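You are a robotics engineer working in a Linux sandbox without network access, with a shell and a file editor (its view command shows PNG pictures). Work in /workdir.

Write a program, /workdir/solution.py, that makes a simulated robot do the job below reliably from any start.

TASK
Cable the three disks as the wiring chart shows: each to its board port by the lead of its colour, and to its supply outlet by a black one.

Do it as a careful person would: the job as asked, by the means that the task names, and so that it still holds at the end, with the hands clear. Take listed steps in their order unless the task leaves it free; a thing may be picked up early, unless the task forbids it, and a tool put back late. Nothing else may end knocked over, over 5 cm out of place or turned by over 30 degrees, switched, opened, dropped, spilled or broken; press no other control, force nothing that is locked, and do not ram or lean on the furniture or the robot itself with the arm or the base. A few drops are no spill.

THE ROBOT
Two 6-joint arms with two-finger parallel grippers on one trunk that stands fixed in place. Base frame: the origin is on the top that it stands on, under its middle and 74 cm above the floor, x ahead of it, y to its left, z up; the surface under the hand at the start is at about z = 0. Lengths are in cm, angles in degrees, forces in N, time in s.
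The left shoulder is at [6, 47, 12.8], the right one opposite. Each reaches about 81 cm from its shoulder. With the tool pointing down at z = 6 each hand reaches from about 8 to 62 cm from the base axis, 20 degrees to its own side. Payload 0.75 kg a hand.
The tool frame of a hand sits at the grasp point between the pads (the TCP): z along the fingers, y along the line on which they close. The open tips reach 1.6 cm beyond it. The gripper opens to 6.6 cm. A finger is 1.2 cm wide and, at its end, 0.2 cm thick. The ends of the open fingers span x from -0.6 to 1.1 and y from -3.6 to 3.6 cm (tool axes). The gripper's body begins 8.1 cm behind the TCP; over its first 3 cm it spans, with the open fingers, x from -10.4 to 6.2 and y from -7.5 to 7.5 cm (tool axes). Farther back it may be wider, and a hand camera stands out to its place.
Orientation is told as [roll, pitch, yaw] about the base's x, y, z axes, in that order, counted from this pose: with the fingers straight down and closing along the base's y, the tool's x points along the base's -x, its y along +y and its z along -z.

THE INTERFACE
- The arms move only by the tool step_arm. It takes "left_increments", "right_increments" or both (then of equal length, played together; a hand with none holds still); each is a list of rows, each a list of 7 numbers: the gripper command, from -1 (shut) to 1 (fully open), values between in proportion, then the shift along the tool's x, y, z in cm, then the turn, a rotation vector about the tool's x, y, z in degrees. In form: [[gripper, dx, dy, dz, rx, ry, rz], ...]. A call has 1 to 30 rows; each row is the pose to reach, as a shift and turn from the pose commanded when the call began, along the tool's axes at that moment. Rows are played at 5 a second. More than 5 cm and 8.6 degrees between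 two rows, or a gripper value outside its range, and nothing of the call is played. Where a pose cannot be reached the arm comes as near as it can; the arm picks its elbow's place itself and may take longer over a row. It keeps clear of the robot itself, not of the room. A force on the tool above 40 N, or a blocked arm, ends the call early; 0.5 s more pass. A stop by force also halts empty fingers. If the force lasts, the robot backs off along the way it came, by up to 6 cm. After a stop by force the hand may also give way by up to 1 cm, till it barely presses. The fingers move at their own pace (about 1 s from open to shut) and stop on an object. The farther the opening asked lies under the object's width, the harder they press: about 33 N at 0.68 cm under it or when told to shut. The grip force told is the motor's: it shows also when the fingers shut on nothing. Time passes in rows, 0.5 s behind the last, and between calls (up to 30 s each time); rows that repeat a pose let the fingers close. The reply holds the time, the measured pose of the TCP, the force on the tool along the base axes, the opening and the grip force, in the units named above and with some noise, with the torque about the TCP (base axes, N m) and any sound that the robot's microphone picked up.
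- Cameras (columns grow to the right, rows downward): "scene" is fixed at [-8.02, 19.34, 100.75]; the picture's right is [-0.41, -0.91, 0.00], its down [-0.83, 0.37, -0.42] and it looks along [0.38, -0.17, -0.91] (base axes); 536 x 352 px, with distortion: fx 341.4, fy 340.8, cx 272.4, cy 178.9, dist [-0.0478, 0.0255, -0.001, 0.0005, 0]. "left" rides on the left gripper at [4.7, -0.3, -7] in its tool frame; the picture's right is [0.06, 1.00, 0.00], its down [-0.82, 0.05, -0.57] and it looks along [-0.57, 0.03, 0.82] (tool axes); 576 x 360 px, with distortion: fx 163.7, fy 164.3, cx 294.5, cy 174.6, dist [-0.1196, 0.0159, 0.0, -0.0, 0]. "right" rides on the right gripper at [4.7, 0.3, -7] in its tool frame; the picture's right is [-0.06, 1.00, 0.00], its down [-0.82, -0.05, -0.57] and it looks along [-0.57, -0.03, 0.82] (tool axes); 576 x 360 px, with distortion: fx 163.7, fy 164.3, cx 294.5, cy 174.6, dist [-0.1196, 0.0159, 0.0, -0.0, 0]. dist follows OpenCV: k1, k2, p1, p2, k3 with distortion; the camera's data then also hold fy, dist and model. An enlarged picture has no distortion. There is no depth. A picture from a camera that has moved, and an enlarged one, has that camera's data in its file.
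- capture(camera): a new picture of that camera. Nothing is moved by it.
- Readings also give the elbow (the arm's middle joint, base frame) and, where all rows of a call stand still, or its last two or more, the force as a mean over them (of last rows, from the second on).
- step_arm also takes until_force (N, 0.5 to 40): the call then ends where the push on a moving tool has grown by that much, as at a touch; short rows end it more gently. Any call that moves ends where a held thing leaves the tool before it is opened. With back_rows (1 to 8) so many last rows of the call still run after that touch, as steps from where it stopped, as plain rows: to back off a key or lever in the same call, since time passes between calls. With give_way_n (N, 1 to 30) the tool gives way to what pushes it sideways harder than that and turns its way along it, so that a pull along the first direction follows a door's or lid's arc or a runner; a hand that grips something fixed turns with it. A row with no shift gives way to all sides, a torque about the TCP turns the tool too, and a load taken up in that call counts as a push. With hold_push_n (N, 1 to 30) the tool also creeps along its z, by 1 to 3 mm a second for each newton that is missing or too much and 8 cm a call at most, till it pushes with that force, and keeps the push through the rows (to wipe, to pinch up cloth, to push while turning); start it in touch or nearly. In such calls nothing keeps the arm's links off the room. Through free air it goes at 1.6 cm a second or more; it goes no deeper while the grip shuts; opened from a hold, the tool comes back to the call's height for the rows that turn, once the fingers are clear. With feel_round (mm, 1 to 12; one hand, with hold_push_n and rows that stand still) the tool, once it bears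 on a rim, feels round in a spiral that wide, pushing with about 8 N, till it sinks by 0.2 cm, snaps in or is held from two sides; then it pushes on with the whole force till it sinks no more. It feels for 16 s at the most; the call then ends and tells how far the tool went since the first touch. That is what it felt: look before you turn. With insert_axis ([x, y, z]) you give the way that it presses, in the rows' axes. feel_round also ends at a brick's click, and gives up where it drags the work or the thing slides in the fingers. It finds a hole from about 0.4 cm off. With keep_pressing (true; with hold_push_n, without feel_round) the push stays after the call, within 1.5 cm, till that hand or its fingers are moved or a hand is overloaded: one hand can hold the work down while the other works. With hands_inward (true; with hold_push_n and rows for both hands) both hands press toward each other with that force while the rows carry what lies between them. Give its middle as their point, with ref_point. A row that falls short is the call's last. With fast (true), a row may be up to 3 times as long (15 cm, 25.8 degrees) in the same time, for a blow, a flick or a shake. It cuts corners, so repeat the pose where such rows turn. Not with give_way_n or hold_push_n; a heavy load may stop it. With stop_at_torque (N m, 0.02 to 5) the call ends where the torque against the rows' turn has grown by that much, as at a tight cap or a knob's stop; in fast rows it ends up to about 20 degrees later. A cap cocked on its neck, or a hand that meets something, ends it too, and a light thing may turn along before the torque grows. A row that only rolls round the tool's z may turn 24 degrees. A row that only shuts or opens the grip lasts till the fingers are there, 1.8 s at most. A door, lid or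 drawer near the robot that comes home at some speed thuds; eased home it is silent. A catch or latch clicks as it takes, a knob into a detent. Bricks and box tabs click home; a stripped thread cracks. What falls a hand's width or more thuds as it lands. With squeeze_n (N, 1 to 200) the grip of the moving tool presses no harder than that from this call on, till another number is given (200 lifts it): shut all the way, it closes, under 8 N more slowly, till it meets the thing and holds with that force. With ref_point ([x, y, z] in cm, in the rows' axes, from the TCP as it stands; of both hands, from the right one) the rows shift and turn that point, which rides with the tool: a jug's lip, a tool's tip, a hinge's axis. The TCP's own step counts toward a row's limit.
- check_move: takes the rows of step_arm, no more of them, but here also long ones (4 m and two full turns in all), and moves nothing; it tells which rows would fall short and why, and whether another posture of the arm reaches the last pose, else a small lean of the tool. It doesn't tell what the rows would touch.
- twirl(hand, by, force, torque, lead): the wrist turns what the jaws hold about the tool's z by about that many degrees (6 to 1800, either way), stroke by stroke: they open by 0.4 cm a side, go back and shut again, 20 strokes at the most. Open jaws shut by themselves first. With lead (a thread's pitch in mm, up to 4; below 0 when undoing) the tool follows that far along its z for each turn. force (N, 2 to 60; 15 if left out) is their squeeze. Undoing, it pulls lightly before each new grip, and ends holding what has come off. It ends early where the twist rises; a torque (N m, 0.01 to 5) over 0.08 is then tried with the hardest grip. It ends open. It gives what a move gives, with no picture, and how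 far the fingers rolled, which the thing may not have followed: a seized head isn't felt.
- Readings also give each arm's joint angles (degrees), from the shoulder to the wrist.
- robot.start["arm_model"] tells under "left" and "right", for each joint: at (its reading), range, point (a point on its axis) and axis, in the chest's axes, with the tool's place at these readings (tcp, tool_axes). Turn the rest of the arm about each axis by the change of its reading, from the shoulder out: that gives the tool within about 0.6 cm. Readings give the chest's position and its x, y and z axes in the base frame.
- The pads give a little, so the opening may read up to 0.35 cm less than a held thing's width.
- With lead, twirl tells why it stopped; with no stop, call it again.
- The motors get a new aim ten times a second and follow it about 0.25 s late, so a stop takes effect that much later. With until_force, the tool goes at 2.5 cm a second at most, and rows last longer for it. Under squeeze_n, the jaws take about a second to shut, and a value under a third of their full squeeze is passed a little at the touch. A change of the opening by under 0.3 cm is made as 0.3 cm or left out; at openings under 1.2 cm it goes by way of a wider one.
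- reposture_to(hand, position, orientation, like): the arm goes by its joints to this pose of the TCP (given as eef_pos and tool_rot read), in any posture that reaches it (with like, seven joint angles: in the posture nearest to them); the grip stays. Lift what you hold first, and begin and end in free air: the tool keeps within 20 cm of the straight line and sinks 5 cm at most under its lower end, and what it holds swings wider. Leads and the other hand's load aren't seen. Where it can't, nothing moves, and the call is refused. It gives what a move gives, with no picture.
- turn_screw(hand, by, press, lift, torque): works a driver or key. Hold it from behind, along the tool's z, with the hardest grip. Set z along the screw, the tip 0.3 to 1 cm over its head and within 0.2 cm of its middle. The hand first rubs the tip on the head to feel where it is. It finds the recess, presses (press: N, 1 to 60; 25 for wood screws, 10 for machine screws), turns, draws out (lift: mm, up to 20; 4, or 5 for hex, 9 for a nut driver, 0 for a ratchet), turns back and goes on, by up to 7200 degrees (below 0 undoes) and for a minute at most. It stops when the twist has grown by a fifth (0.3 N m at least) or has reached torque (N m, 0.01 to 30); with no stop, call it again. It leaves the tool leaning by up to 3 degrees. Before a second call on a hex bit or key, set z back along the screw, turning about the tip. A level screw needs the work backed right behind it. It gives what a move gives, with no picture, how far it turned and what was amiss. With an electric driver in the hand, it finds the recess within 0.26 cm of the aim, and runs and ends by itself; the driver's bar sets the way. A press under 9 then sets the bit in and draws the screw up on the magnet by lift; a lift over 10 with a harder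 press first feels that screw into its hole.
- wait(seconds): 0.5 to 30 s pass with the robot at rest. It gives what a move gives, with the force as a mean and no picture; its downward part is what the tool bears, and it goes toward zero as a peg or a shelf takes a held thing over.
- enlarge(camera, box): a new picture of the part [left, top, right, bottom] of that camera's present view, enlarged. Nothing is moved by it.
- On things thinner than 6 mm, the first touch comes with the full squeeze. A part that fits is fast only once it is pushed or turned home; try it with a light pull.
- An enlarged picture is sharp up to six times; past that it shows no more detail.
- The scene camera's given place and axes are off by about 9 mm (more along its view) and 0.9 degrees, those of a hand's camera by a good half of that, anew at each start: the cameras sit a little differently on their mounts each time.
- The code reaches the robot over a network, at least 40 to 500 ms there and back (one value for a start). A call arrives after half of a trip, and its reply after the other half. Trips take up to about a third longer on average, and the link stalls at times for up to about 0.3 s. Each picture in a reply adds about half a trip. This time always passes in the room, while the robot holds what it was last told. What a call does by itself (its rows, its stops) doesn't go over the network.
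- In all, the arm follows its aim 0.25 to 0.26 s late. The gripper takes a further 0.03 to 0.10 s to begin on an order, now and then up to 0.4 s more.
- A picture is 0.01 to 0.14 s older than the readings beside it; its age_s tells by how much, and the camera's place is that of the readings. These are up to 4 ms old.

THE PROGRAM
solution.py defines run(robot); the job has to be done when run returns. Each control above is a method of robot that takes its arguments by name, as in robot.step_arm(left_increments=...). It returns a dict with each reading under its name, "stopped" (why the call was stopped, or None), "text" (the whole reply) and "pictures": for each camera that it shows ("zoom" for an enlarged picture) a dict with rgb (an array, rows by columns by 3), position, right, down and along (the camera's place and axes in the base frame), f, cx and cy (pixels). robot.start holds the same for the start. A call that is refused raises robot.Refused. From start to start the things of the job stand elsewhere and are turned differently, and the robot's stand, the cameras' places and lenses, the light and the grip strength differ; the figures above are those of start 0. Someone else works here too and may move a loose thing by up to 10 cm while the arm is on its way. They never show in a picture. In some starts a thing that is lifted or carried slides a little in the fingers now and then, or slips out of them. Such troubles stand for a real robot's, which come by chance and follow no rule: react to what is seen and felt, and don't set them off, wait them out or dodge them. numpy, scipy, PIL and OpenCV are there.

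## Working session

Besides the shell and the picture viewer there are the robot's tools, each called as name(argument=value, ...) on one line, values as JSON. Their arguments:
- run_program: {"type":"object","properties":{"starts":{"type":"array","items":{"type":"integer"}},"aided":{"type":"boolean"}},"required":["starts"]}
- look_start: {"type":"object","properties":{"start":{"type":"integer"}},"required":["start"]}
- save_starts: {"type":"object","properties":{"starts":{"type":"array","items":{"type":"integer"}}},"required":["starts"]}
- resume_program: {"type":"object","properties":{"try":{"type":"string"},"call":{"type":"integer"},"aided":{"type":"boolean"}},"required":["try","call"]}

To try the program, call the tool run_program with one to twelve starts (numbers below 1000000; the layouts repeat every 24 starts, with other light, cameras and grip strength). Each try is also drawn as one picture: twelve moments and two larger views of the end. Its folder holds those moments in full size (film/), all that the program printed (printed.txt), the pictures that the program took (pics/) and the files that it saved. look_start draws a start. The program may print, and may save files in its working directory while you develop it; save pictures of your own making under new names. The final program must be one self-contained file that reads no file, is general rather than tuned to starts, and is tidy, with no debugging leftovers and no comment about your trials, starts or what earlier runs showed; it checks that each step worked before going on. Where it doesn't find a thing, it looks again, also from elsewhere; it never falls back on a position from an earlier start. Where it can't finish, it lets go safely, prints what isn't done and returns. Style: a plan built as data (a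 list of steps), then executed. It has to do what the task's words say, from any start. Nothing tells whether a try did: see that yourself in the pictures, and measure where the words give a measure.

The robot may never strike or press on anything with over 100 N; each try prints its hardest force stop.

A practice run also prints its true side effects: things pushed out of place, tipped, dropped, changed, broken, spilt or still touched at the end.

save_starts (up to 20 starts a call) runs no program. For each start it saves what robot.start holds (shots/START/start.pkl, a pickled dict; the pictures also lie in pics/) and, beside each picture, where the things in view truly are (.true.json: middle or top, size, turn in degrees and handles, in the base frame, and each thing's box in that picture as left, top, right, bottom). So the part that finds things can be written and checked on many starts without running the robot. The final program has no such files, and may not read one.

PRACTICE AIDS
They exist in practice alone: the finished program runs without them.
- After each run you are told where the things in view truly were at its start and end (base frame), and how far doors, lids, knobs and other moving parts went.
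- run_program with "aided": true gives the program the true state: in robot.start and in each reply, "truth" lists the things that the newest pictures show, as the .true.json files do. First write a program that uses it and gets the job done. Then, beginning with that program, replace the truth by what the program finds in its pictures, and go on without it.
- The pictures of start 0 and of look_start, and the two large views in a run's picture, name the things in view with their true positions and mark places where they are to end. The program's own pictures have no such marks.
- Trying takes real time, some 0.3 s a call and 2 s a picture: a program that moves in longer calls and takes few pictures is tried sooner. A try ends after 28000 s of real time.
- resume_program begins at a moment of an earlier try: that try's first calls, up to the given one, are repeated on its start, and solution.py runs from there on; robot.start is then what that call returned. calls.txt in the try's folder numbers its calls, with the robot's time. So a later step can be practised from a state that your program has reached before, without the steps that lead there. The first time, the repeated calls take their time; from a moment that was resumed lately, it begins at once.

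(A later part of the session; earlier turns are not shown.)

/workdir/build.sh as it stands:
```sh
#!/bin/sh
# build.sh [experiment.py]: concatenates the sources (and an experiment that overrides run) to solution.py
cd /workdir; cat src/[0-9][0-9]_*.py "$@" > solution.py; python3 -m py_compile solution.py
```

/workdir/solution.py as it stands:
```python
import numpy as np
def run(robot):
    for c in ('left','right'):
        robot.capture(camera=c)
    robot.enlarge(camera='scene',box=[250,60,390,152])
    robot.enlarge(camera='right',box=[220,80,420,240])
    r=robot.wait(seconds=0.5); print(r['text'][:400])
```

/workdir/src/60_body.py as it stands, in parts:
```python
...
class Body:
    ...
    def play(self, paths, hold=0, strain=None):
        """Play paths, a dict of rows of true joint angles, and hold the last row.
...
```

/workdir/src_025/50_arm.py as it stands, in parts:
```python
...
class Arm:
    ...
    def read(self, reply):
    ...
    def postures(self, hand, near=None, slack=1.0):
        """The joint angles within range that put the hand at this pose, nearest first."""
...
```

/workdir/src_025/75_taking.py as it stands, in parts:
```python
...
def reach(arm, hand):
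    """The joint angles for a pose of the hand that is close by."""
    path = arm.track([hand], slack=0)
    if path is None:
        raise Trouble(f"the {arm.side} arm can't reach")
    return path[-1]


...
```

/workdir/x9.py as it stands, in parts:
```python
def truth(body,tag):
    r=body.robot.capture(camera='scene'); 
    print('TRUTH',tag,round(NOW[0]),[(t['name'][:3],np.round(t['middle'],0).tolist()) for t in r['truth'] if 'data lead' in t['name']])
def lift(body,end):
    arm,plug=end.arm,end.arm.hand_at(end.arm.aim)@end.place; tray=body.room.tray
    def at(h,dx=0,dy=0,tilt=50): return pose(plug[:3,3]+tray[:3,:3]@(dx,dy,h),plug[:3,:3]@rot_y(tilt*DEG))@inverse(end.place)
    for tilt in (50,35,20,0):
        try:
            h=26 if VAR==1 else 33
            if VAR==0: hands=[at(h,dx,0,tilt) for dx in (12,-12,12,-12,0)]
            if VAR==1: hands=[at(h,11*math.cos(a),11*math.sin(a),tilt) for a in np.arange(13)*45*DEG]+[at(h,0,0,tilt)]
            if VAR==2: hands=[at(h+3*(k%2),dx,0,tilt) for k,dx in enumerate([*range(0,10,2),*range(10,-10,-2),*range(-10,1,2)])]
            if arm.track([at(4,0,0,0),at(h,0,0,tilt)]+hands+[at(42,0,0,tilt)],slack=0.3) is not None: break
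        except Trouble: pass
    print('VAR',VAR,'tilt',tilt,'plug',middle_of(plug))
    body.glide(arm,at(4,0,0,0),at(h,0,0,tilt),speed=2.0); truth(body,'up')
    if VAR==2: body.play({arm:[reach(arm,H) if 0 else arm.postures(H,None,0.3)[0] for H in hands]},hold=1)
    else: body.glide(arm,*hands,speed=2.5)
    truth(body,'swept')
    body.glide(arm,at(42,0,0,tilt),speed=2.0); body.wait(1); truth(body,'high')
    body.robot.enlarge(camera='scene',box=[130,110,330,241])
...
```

```bash
cd /workdir && cat src/80_plugging.py src/90_plan.py src/95_job.py; cat x8.py xc.py; cat sim.py
```

```text
# ---------------------------------------------------------------- plugging in

FORCES = (4, 13, 21, 28, 33)  # newtons
SPOTS = ((0, 0), (-0.1, 0), (0.1, 0), (-0.2, 0), (0.2, 0), (0, 0.08), (0, -0.08), (-0.12, 0.06), (-0.12, -0.06))
PLAY = np.array([0.35, 0.7, 0.4, 0.5, 0.6, 0.4]) * DEG  # a joint that has turned so far has taken up its friction
RIM = 0.6  # a plug on a socket's rim stands out by about this much
HOME = 0.22  # a plug that stands out by more than this isn't home


def way_in(room, arm, end, place):
    """Joint angles from above a socket down to where a plug at this place in the hand is home, or None."""
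    hand = room.tray @ end.socket @ inverse(place)
    path = straight_to(arm, hand, raised(hand, NOSE + 5))
    return path if path is not None and room.clearance({arm: path[-1]}, opening=3.0)[0] > 0.1 else None


def well_held(end):
    """Whether a plug sits in the fingers so that it can be pushed home."""
    tip = apply(inverse(end.place), (0, 0, TIP))
    return abs(tip[0]) < 0.75 and -LENGTH < tip[2] < -NOSE - 0.5 and 30 * DEG < end.slant < 72 * DEG


def waiting_postures(room, lead, end, arm, path):
    """Joint angles, best first, in which a hand keeps its end of a lead close by while the other
    arm goes along path."""
    waiter, anchor, found = end.arm, lead.other(end).anchor({arm: path[-1]})[0], []
    for x, y, z, turn in itertools.product((0, -5, -10), (10, 13, 16, 19), (0, 5, 10), (0, 35, 70)):
        point = anchor + room.tray[:3, :3] @ (x, -waiter.chain.sign * y, z)
        R = pointing(waiter.chain.sign * (90 - turn) * DEG, (80 if end.state == "pinched" else 50) * DEG)
        for angles in waiter.postures(pose(point - R @ apply(end.place, (0, 0, -LENGTH - STUB)), R))[:1]:
            paths = {arm: path[[0, -1]], waiter: np.array([angles] * 2)}
            margin = min(room.apart(paths).min() - 2.5, room.clearance({waiter: angles})[0] - 2, lead.slack(paths).min())
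            if margin > -1:
                merit = 2 * min(margin, 1.5) + min(room.clearance({waiter: angles}, True)[0], 1) / 3 + ease(angles)
                found.append((merit - np.abs(angles - waiter.aim).sum() / 2, angles))
    return room.best_first(found)


def sight_socket(body, arm, end, plug):
    """The pose that a plug would have when home, as the hand's camera tells it."""
    tray = body.room.tray
    picture = body.look(arm, apply(tray @ end.socket, cube((-3, 0, 0), (3, 9, 4))))
    picture.cover(around(plug, (0.6, end.kind.width / 2 + 0.1, 1.6)))
    seen, share = fit_shape(TRAY, [(picture, picture.camera)], tray, np.array([0.3] * 3 + [0.6 * DEG] * 3),
                            (9, 7, 5, 4, 3, 2, 2))
    picture.e.update(tray=seen)
    note("socket", share, difference(tray @ end.socket, seen @ end.socket) / U6)
    if share < 0.35:
        raise Trouble(f"{end.name} can't be seen")
    return seen @ end.socket


def line_up(body, arm, end):
    """Look at a plug just over its socket, and at that. Returns the pose that it will have when home."""
    body.nudge(arm, raised(body.room.tray @ end.socket, RIM + 1.3) @ inverse(end.place))
    check_hold(body, end)
    if not well_held(end):
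        raise Trouble("the plug has slid in the fingers")
    return sight_socket(body, arm, end, end.plug)


def set_down(body, arm, end, socket):
    """Lower a plug's nose onto a socket.

    The joints come from the same side each time, so the hand misses alike, which is made up for."""
    def angles_for(plug):
        return reach(arm, inverse(arm.miss) @ plug @ inverse(end.place))

    over = raised(socket, RIM + 0.55)
    side = np.where(angles_for(over) - angles_for(socket) > -0.02 * DEG, PLAY, -PLAY)
    for _ in range(4):
        high, hand = angles_for(over), arm.hand_at(arm.aim)
        start = reach(arm, raised(hand, max(arm.hand_at(high)[2, 3] - hand[2, 3], 0)))
        body.play({arm: [start] + [high + side * k for k in (1, 1, 0.6, 0.25, 0)]}, hold=1)
        arm.miss = arm.hand @ inverse(arm.hand_at(arm.aim))
        note("err", difference(over, end.plug) / U6)
        if np.linalg.norm(difference(over, end.plug)[:2]) < 0.04:
            break
    body.play({arm: np.linspace(arm.aim, angles_for(raised(socket, RIM - 0.25)), 4)[1:]})


def press(body, arm, end, force):
    """Push a plug down with a force, the hand keeping its place."""
    body.play({arm: [arm.aim]}, 3, arm.strain_for(end.place[:3, 3], -UP * force))


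def push(body, arm, end, socket):
    """Push a plug harder and harder while it goes in. Tells whether it has got past the rim."""
    out = math.inf
    for force in FORCES:
        stopped = not attempt(press, body, arm, end, force)
        note("push", force, difference(socket, end.plug) / U6, arm.force)
        before, out = out, -difference(socket, end.plug)[2]
        if stopped or (before - out < 0.04 and (out > RIM - 0.15 or force > 25)):
            break
    return out < RIM - 0.15


def draw_out(body, arm, end, socket):
    """Pull a plug up, harder and harder, till it is clear of its socket."""
    out = -difference(socket, end.plug)[2]
    body.glide(arm, raised(arm.hand_at(arm.aim), max(RIM + 0.6 - out, 0.5)), speed=0.6)
    for force in (8, 16, 24, 31):
        note("pull", force, difference(socket, end.plug) / U6, arm.force)
        if -difference(socket, end.plug)[2] > RIM + 0.15:
            return
        press(body, arm, end, -force)
    if -difference(socket, end.plug)[2] < RIM + 0.15:
        raise Trouble(f"the plug doesn't come out of {end.name}")


def standing_out(body, arm, end, socket):
    """By how much a plug stands out of its socket, as the hand's camera sees it; infinite if it doesn't show there."""
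    picture, kind = body.look(arm, around(socket, (0.6, 3.2, 3.2))), end.kind.sunk()
    place, share = refit_plug(picture, end.colour, kind, end.plug, HELD_SPREAD, 0.6)
    picture.cover(around(place, (0.6, kind.width / 2 + 0.1, 1.5)))
    tray, seen = fit_shape(TRAY, [(picture, picture.camera)], socket @ inverse(end.socket),
                           np.array([0.1] * 3 + [0.1 * DEG] * 3), (9, 7, 5, 3, 2))
    eye, shoulder = apply(inverse(tray @ end.socket), [picture.camera[:3, 3], apply(place, (kind.thickness / 2, 0, -NOSE))])
    shoulder += (eye - shoulder) * (kind.thickness / 2 - shoulder[0]) / (eye - shoulder)[0]
    picture.e.update(tray=tray, socket=end.socket, given=socket)
    note("stands out", share, seen, shoulder + (0, 0, NOSE), difference(end.plug, place) / U6, difference(socket, tray @ end.socket)[:3])
    return -shoulder[2] - NOSE if share > 0.4 and abs(shoulder[1]) < 0.2 else math.inf


def insert(body, arm, end):
    """Try spot after spot on a socket till the plug goes home. Returns its pose then."""
    entered = False
    for count, spot in enumerate(SPOTS):
        if count % 3 == 0 or entered:
            socket = line_up(body, arm, end)
        note("spot", spot)
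        set_down(body, arm, end, socket @ pose((*spot, 0)))
        entered = push(body, arm, end, socket)
        if standing_out(body, arm, end, socket) < HOME and entered:
            press(body, arm, end, 1)
            return socket
        if entered:
            draw_out(body, arm, end, socket)
    draw_out(body, arm, end, socket)
    raise Trouble(f"the plug doesn't go into {end.name}")


def plug_in(body, lead, end, arm):
    """Put a plug into its socket and let go; the other hand follows if it has the other end."""
    room, other = body.room, lead.other(end)
    path = way_in(room, arm, end, end.place)
    if path is None:
        end.state = "lifted"
        raise Trouble(f"the {arm.side} arm can't reach {end.name}")
    if other.arm:
        for each in lead.ends:
            if each.state == "held" and each.plug[2, 2] > 0.3:
                turn_over(body, lead, each, each.arm)
        path = way_in(room, arm, end, end.place)
        body.travel(*({arm: path[0], other.arm: angles} for angles in waiting_postures(room, lead, other, arm, path)[:5]))
    else:
        body.travel({arm: path[0]})
    end.become("seated", None, insert(body, arm, end))
    withdraw(body, arm, end.kind.width + 0.6)
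    room.wiring += lead.arch() * lead.fitted
    rest(body, arm)


def unplug(body, lead, end, arm):
    """Pull a plug out of its socket again, so that the other end hangs from it."""
    rest(body, body.other(arm))
    arm.opening = end.kind.width + 1.0
    place = close_in(body, arm, end, end.place, GRIPS["held"], HANDED_SPREAD)
    check_grip(arm, end.kind, "held")
    end.become("held", arm, inverse(arm.hand) @ place)
    if lead.other(end).state == "loose":
        lead.other(end).become("hanging")
    draw_out(body, arm, end, place)
    body.glide(arm, raised(arm.hand_at(arm.aim), 10))
    check_hold(body, end)


# ---------------------------------------------------------------- the plan

Step = collections.namedtuple("Step", "action end arm details", defaults=((),))
# Ways to grip a plug on the table: the fingers' slant, and whether the camera is turned toward the cable.
TABLE_GRIPS = ((50, False), (58, False), (68, False), (46, False), (75, False), (90, False), (90, True), (112, True), (130, True))


def ways_to_pick(body, lead):
    """The steps that pick up one of the plugs seen, each with its cost. A plug gripped askew turns on the table."""
    room = body.room
    for plug, arm, (slant, turned), skew in itertools.product(body.plugs, body.arms, TABLE_GRIPS, (0, 16, -16)):
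        ends = [end for end in lead.ends if (end.colour, end.kind) == (plug.colour, plug.kind)]
        square = gripping(slant * DEG, plug.kind.thickness / 2 - 0.07 - 0.52 * abs(math.cos(slant * DEG)), turned)
        grip = pose(PADS, rot((skew * DEG, 0, 0))) @ pose(-PADS) @ square
        path = approach(arm, plug.place @ grip) if ends else None
        if path is None or arm.track([raised(plug.place @ grip, 5)], path[-1]) is None:
            continue
        centres, radii = spheres(arm, path, plug.kind.width + 1.4)
        margin = (room.distances(centres, True) - radii).min()
        if margin > 0.5 and (centres[..., 2] - radii).min() > -0.4:
            cost = 5 + abs(slant - 50) / 40 + abs(skew) / 10 - ease(path) - min(margin, 3) / 2 - 3 * min(plug.score, 0.6)
            for end in ends:
                usable = not turned and slant < 70 and way_in(room, arm, end, inverse(square)) is not None
                yield room.random.normal(cost, 0.2 * room.doubt), Step(pick, end, arm, (plug, grip, "held" if usable else "lifted"))


def plan_lead(body, lead):
    """The cheapest list of steps that gets both ends of a lead from where they are into their sockets."""
    paths = {(arm, end): way_in(body.room, arm, end, inverse(GRIPS["held"])) for arm in body.arms for end in lead.ends}

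    def moves(states):
        """Each step that can come next, with its cost and the new states of the ends that it changes."""
        free = [arm for arm in body.arms if all(arm is not holder for _, holder in states.values())]
        if all(state == "lying" for state, _ in states.values()):
            for cost, step in ways_to_pick(body, lead):
                yield cost, step, {step.end: (step.details[2], step.arm), lead.other(step.end): ("hanging", None)}
        for end, (state, arm) in states.items():
            other = states[lead.other(end)][0]
            for taker in free:
                if state == "hanging":
                    yield 2, Step(take, end, taker), {end: ("held", taker)}
                if state == "pinched":
                    yield 2, Step(hand_over, end, taker, ("held",)), {end: ("held", taker)}
                if state == "held" or (state == "lifted" and end.arm is arm and 0 < end.slant < 85 * DEG):
                    yield 3, Step(hand_over, end, taker, ("pinched",)), {end: ("pinched", taker)}
                if state == "seated" and other == "loose" and paths[taker, end] is not None:
                    yield (2 - 3 * ease(paths[taker, end]), Step(unplug, end, taker),
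                           {end: ("held", taker), lead.other(end): ("hanging", None)})
            if arm and other in ("held", "lifted", "pinched"):
                yield 3, Step(let_go, end, arm), {end: ("hanging", None)}
            if arm and other == "seated":
                yield 12, Step(let_go, end, arm), {end: ("loose", None)}
            if state == "held" and other in ("held", "pinched", "seated") and paths[arm, end] is not None:
                cost = 1 - 3 * ease(paths[arm, end]) + 6 * (other != "seated" and end is lead.ends[1])
                yield cost, Step(plug_in, end, arm), {end: ("seated", None)}

    open_plans, visited = [(0.0, {end: (end.state, end.arm) for end in lead.ends}, [])], []
    while open_plans:
        open_plans.sort(key=lambda plan: -plan[0])
        total, states, steps = open_plans.pop()
        if all(state == "seated" for state, _ in states.values()):
            return steps
        if states not in visited:
            visited.append(states)
            open_plans += [(total + cost + 0.7 * lead.failures[step[:3]], {**states, **changes}, steps + [step])
                           for cost, step, changes in moves(states)]
    raise Trouble("there is no way to fit it")


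# ---------------------------------------------------------------- the job

TRIES = 6
# Disks and kinds of lead, in the order in which standing cables are least in the hands' way.
ORDER = ((2, "data"), (2, "power"), (3, "data"), (1, "power"), (1, "data"), (3, "power"))


def free_hand(body, arm):
    """Open a hand that has nothing to hold, and take it out of the way."""
    if arm.opening < OPEN:
        attempt(withdraw, body, arm, max(arm.opening, arm.width + 1.0))
    attempt(rest, body, arm)


def take_stock(body, lead):
    """Find out what the hands still hold after a trouble."""
    body.wait(1)
    for end in lead.ends:
        if end.arm and not any(attempt(check_hold, body, end) for _ in range(2)):
            end.become("hanging")
        elif end.state == "held" and not well_held(end):
            end.state = "lifted"
    for end in lead.ends:
        other = lead.other(end)
        if not (end.arm or end.state == "seated"):
            end.become("hanging" if other.arm else "loose" if other.state == "seated" else "lying")
    for arm in body.arms:
        if all(end.arm is not arm for end in lead.ends):
            free_hand(body, arm)


def put_down(body, lead):
    """Lay down whatever the hands hold of a lead."""
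    for end in lead.ends:
        arm = end.arm
        if arm and lead.other(end).state != "hanging":
            attempt(let_go, body, lead, end, arm)
        elif arm and attempt(body.travel, *({arm: angles} for angles in dangling(body, end))):
            attempt(body.glide, arm, raised(arm.hand_at(arm.aim), 6 - arm.hand[2, 3]))
        if end.arm:
            end.become("lying")
            free_hand(body, arm)


def fit_lead(body, key):
    """Get both ends of a lead into their sockets, planning anew after each trouble."""
    room, lead, step = body.room, body.leads[key], None
    if lead.fitted:
        return
    room.lead, room.wiring = lead, [box for other in body.leads.values() if other.fitted for box in other.arch()]
    for room.doubt in range(TRIES):
        try:
            if room.doubt and all(end.state == "lying" for end in lead.ends):
                scan_table(body, lead.colour, (0, 35, -35)[(room.doubt - 1) % 3])
            for step in plan_lead(body, lead):
                note(step.action.__name__.upper(), step.arm.side, step.end.name, len(LOG), clock()); TAG[0] = step.action.__name__
                step.action(body, lead, step.end, step.arm, *step.details)
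            break
        except Trouble as trouble:
            print(f"{lead.name}: {trouble}")
            if step:
                lead.failures[step[:3]] += 1
            take_stock(body, lead)
    put_down(body, lead)
    room.lead, room.doubt = None, 0


def inspect(body):
    """Look at each plug that was put in, to see that it is still home."""
    room = body.room
    ends = [end for lead in body.leads.values() for end in lead.ends if end.state == "seated"]
    TAG[0] = "inspect"
    for arm in body.arms:
        rest(body, body.other(arm))
        for end in sorted(ends, key=lambda end: end.socket[0, 3]):
            if (end.socket[1, 3] > 0) == (arm is body.left):
                for turn in (15, 40):
                    if watch(body, arm, middle_of(end.place), yaw_of(room.tray) + arm.chain.sign * turn * DEG, 52 * DEG, 22):
                        note("INSPECT", end.name, len(LOG), standing_out(body, arm, end, room.tray @ end.socket))


def survey(body):
    """Find the tray, correct the arms' models, read the chart and look for the leads."""
    rest(body, *body.arms)
    locate_tray(body)
    for arm in (body.right, body.left):
        learn_arm(body, arm)
    body.leads = leads_for(body.room, study_chart(body))
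    scan_table(body)


def clear_hands(body):
    for arm in body.arms:
        free_hand(body, arm)


JOB = [(survey,), *((fit_lead, key) for key in ORDER), (inspect,), (clear_hands,)]


def run(robot):
    body = Body(robot)
    for action, *arguments in JOB:
        if not any(attempt(action, body, *arguments) for _ in range(3)) and not body.leads:
            print("No lead is fitted.")
            return
    for lead in body.leads.values():
        if not lead.fitted:
            print(f"Not done: {lead.name}.")
class Enough(BaseException): pass
_fit=fit_lead
def fit_lead(body,key):
    if NOW[0]<CAP and key in KEYS: _fit(body,key)
_c2=Body.call
def call(self,control,**a):
    if NOW[0]>CAP+150: raise Enough
    return _c2(self,control,**a)
Body.call=call
JOB = [(survey,), *((fit_lead, key) for key in ORDER), (inspect,), (clear_hands,)]
_r2=run
def run(robot):
    try: _r2(robot)
    except Enough: print('ENOUGH')
CAP=700; KEYS=ORDER[:2]
import dev
from dev import *
import traceback
G=dev.__dict__; G['note']=lambda *a:None; G['U6']=np.ones(6); rng=np.random.default_rng(1)
class Pic:
    e={}
    def __init__(s,c): s.camera=c
ROWS=[0]; SING=[0]
def play(self,paths,hold=0,strain=None):
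    ROWS[0]+=len(next(iter(paths.values()))); SING[0]+=np.any([np.abs(np.array(r)[:,4])<STRAIGHT_WRIST for r in paths.values()],axis=0).sum()
    for arm,rows in paths.items():
        arm.told=arm.joints=rows[-1]-arm.offsets; arm.reading=arm.command=arm.chain.tool(arm.told)
        if arm.opening>0: arm.width=arm.opening
def grip(self,arm,opening,**o): arm.opening=opening; arm.width=opening or 1.48
Body.play=play; Body.grip=grip; Body.wait=lambda s,t:None; Body.look=lambda s,arm,*a,**k:Pic(arm.hand@arm.mount); Body.reposture=lambda s,a,q:None; G['check_grip']=lambda *a:None
G['check_hold']=lambda b,e:None
G['refit_plug']=lambda p,c,k,g,s,e:(g,0.9)
HID={}
def hanging(pics,colour,kind,guess,reach):
    end=[e for e in BODY.room.lead.ends if e.state=='hanging'][0]; holder=BODY.room.lead.other(end).arm; key=id(end.place)
    if key not in HID: HID[key]=(end.place,inverse(holder.hand)@pose(rng.normal(0,1.5,3))@end.place@motion(np.r_[0,0,0,rng.normal(0,8,2)*DEG,rng.normal(0,20)*DEG]))
    return 0.7,holder.hand@HID[key][1]
G['hanging_plug']=hanging
G['sight_socket']=lambda body,arm,end,plug: body.room.tray@end.socket
G['push']=lambda *a:True
G['standing_out']=lambda *a:0.0
_way=Room.way
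def way(self,goals):
    t=time.time(); r=_way(self,goals)
    if DBG and (r is None or time.time()-t>3):
        paths={a:np.linspace(a.aim,q,9) for a,q in goals.items()}
        print('   way',r is not None,round(time.time()-t,1),[(a.side,(a.aim/DEG).round(),(q/DEG).round()) for a,q in goals.items()]); print(self.margins(paths).round(1))
    return r
Room.way=way; DBG=len(sys.argv)>2 and sys.argv[2]=='d'
def layout(n):
    f='layouts.pkl'; D=pickle.load(open(f,'rb')) if glob.glob(f) else {}
    return D[n]
def simulate(n,order=ORDER,verbose=False):
    global BODY
    tray,chart,plugs=layout(n); body=BODY=Body(FakeRobot(n)); room=body.room; room.tray,room.chart=tray,chart
    body.plugs=[Sighting(s,c,{'data':DATA,'wide':WIDE,'thick':THICK}[k],T) for s,c,k,T in plugs]
    PL=list(body.plugs)
    for arm in body.arms: play(body,{arm:REST[None]})
    leads=leads_for(room,{1:('red',1,1),2:('yellow',2,2),3:('blue',3,3)}); t0=time.time(); ROWS[0]=SING[0]=0; out=[]
    for k in order:
        body.plugs=list(PL); lead=room.lead=leads[k]; s=f'{lead.colour[:3]}{k[0]}:'
        try:
            for step in plan_lead(body,lead):
                s+=f' {step.action.__name__[:4]}-{step.arm.side[0]}{lead.ends.index(step.end)}'; t=time.time()
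                step.action(body,lead,step.end,step.arm,*step.details)
                if time.time()-t>4: s+=f'[{time.time()-t:.0f}s]'
        except Trouble as e:
            s+=f' !!{e} @'+'/'.join(f.name for f in traceback.extract_tb(e.__traceback__)[1:])
            for arm in body.arms: arm.opening=OPEN; arm.load=np.zeros(3); play(body,{arm:REST[None]})
        out.append(s); PL=list(body.plugs) if sum(p.colour=='black' for p in body.plugs)>=2 or k[1]=='data' else PL
    print(n,tray[:2,3],f'{time.time()-t0:.0f}s rows',ROWS[0],'singular',SING[0]); print('   '+'\n   '.join(s for s in out if verbose or '!!' in s or '[' in s))
if __name__=='__main__':
    for n in eval(sys.argv[1]): simulate(n,verbose=len(sys.argv)>2)
```

```bash
cd /workdir && python3 - <<'E'
s=open('x9.py').read()
s=s.replace("np.round(t['middle'],0).tolist())","np.round(t['centre'],0).tolist(),t.get('top_z'))")
s=s.replace("def run(robot):","""FP={0:[[34.54,-7.88],[26.92,-10.79],[33.48,-11.64],[32.51,-14.16]],1:[[28.93,-2.57],[33.38,-11.9],[34.3,-9.12],[32.15,-15.0]],2:[[28.88,-3.06],[32.44,-14.18],[34.63,-7.59],[33.13,-12.64]]}
def VARS(robot):
    p=np.array(robot.start['right_eef_pos'][:2]); return min(FP,key=lambda k:np.linalg.norm(np.array(FP[k])-p,axis=1).min())
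def run(robot):""")
s=s.replace("if VAR==2: body.play({arm:[reach(arm,H) if 0 else arm.postures(H,None,0.3)[0] for H in hands]},hold=1)","if VAR==2: body.play({arm:[arm.postures(H,None,0.3)[0] for H in hands]},hold=1)")
open('x9.py','w').write(s)
E
cat x9.py; python3 - <<'E'
import json
d=json.load(open('/workdir/shots/9/pics/'+[f for f in __import__('os').listdir('/workdir/shots/9/pics') if 'scene' in f and 'true' in f][0]))
print(json.dumps(d)[:3000])
E
./build.sh xlib.py x9.py
```

```text
def truth(body,tag):
    r=body.robot.capture(camera='scene'); 
    print('TRUTH',tag,round(NOW[0]),[(t['name'][:3],np.round(t['centre'],0).tolist(),t.get('top_z')) for t in r['truth'] if 'data lead' in t['name']])
def lift(body,end):
    arm,plug=end.arm,end.arm.hand_at(end.arm.aim)@end.place; tray=body.room.tray
    def at(h,dx=0,dy=0,tilt=50): return pose(plug[:3,3]+tray[:3,:3]@(dx,dy,h),plug[:3,:3]@rot_y(tilt*DEG))@inverse(end.place)
    for tilt in (50,35,20,0):
        try:
            h=26 if VAR==1 else 33
            if VAR==0: hands=[at(h,dx,0,tilt) for dx in (12,-12,12,-12,0)]
            if VAR==1: hands=[at(h,11*math.cos(a),11*math.sin(a),tilt) for a in np.arange(13)*45*DEG]+[at(h,0,0,tilt)]
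            if VAR==2: hands=[at(h+3*(k%2),dx,0,tilt) for k,dx in enumerate([*range(0,10,2),*range(10,-10,-2),*range(-10,1,2)])]
            if arm.track([at(4,0,0,0),at(h,0,0,tilt)]+hands+[at(42,0,0,tilt)],slack=0.3) is not None: break
        except Trouble: pass
    print('VAR',VAR,'tilt',tilt,'plug',middle_of(plug))
    body.glide(arm,at(4,0,0,0),at(h,0,0,tilt),speed=2.0); truth(body,'up')
    if VAR==2: body.play({arm:[arm.postures(H,None,0.3)[0] for H in hands]},hold=1)
    else: body.glide(arm,*hands,speed=2.5)
    truth(body,'swept')
    body.glide(arm,at(42,0,0,tilt),speed=2.0); body.wait(1); truth(body,'high')
    body.robot.enlarge(camera='scene',box=[130,110,330,241])
FP={0:[[34.54,-7.88],[26.92,-10.79],[33.48,-11.64],[32.51,-14.16]],1:[[28.93,-2.57],[33.38,-11.9],[34.3,-9.12],[32.15,-15.0]],2:[[28.88,-3.06],[32.44,-14.18],[34.63,-7.59],[33.13,-12.64]]}
def VARS(robot):
    p=np.array(robot.start['right_eef_pos'][:2]); return min(FP,key=lambda k:np.linalg.norm(np.array(FP[k])-p,axis=1).min())
def run(robot):
    global VAR
    body=Body(robot); survey(body); truth(body,'start')
    key=np.round(robot.start['right_eef_pos']+robot.start['left_eef_pos'],2); print('KEY',key.tolist())
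    VAR=VARS(robot)
    lead=body.room.lead=body.leads[2,'data']; step=plan_lead(body,lead)[0]
    step.action(body,lead,step.end,step.arm,*step.details)
{"time_s": 0.0, "things": [{"name": "red data lead", "centre": [11.5, 28.4, 0.2], "corners": [[11.3, 20.6, 0.4], [15.9, 22.0, 0.4], [11.3, 34.6, 0.2], [8.2, 33.7, 0.2]], "top_z": 0.5, "box": [232, 280, 258, 341]}, {"name": "red data plug", "centre": [11.8, 18.9, 0.4], "size": [0.8, 1.6, 3.0], "yaw": 107.0, "tilt": 90, "foot_top_z": [0.0, 0.9], "box": [253, 264, 262, 281]}, {"name": "red data plug", "centre": [16.4, 20.2, 0.4], "size": [0.8, 1.6, 3.0], "yaw": 107.0, "tilt": 90, "foot_top_z": [0.0, 0.9], "box": [230, 264, 238, 281]}, {"name": "black power lead", "centre": [5.4, -18.1, 0.3], "corners": [[5.3, -24.3, 0.2], [9.8, -11.7, 0.6], [5.2, -10.3, 0.4], [2.1, -23.4, 0.2]], "top_z": 0.6, "box": [304, 128, 345, 170]}, {"name": "black power plug", "centre": [5.7, -8.6, 0.4], "size": [0.8, 2.5, 3.0], "yaw": -106.0, "tilt": 90, "foot_top_z": [0.0, 0.9], "box": [310, 169, 324, 182]}, {"name": "black power plug", "centre": [10.3, -9.9, 0.6], "size": [1.1, 1.6, 3.0], "yaw": -107.0, "tilt": 90, "foot_top_z": [0.0, 1.1], "box": [294, 160, 306, 172]}, {"name": "yellow data lead", "centre": [29.2, 30.2, 0.4], "corners": [[29.2, 22.6, 0.4], [32.5, 35.6, 0.6], [29.3, 36.3, 0.7], [24.2, 23.8, 0.4]], "top_z": 0.7}, {"name": "yellow data plug", "centre": [23.5, 22.1, 0.4], "size": [0.8, 1.6, 3.0], "yaw": 168.0, "tilt": 90, "foot_top_z": [0.0, 0.9], "box": [191, 262, 207, 276]}, {"name": "yellow data plug", "centre": [28.5, 21.0, 0.4], "size": [0.8, 1.6, 3.0], "yaw": 104.0, "tilt": 90, "foot_top_z": [0.0, 0.9], "box": [172, 252, 187, 266]}, {"name": "black power lead", "centre": [25.3, -33.0, 0.3], "corners": [[25.0, -39.3, 0.2], [29.8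, -26.7, 0.6], [25.3, -25.2, 0.4], [21.9, -38.3, 0.2]], "top_z": 0.6, "box": [246, 75, 286, 109]}, {"name": "black power plug", "centre": [25.8, -23.5, 0.4], "size": [0.8, 2.5, 3.0], "yaw": -108.0, "tilt": 90, "foot_top_z": [0.0, 0.9], "box": [251, 108, 262, 114]}, {"name": "black power plug", "centre": [30.4, -25.0, 0.6], "size": [1.1, 1.6, 3.0], "yaw": -108.0, "tilt": 90, "foot_top_z": [0.0, 1.1], "box": [236, 100, 247, 111]}, {"name": "blue data lead", "centre": [36.4, 31.3, 0.3], "corners": [[38.7, 23.9, 0.4], [42.8, 26.5, 0.4], [34.5, 37.1, 0.2], [31.7, 35.3, 0.3]], "top_z": 0.6, "box": [109, 280, 123, 325]}, {"name": "blue data plug", "centre": [39.8, 22.4, 0.4], "size": [0.8, 1.6, 3.0], "yaw": 130.0, "tilt": 90, "foot_top_z": [0.0, 0.9]}, {"name": "blue data plug", "centre": [43.9, 25.1, 0.4], "size": [0.8, 1.6, 3.0], "yaw": 171.0, "tilt": 90, "foot_top_z": [0.0, 0.9]}, {"name": "black power lead", "centre": [37.2, -33.9, 0.3], "corners": [[36.6, -40.1, 0.2], [42.1, -27.9, 0.6], [37.6, -26.1, 0.4], [33.5, -39.0, 0.2]], "top_z": 0.6, "box": [205, 66, 248, 98]}]}
```

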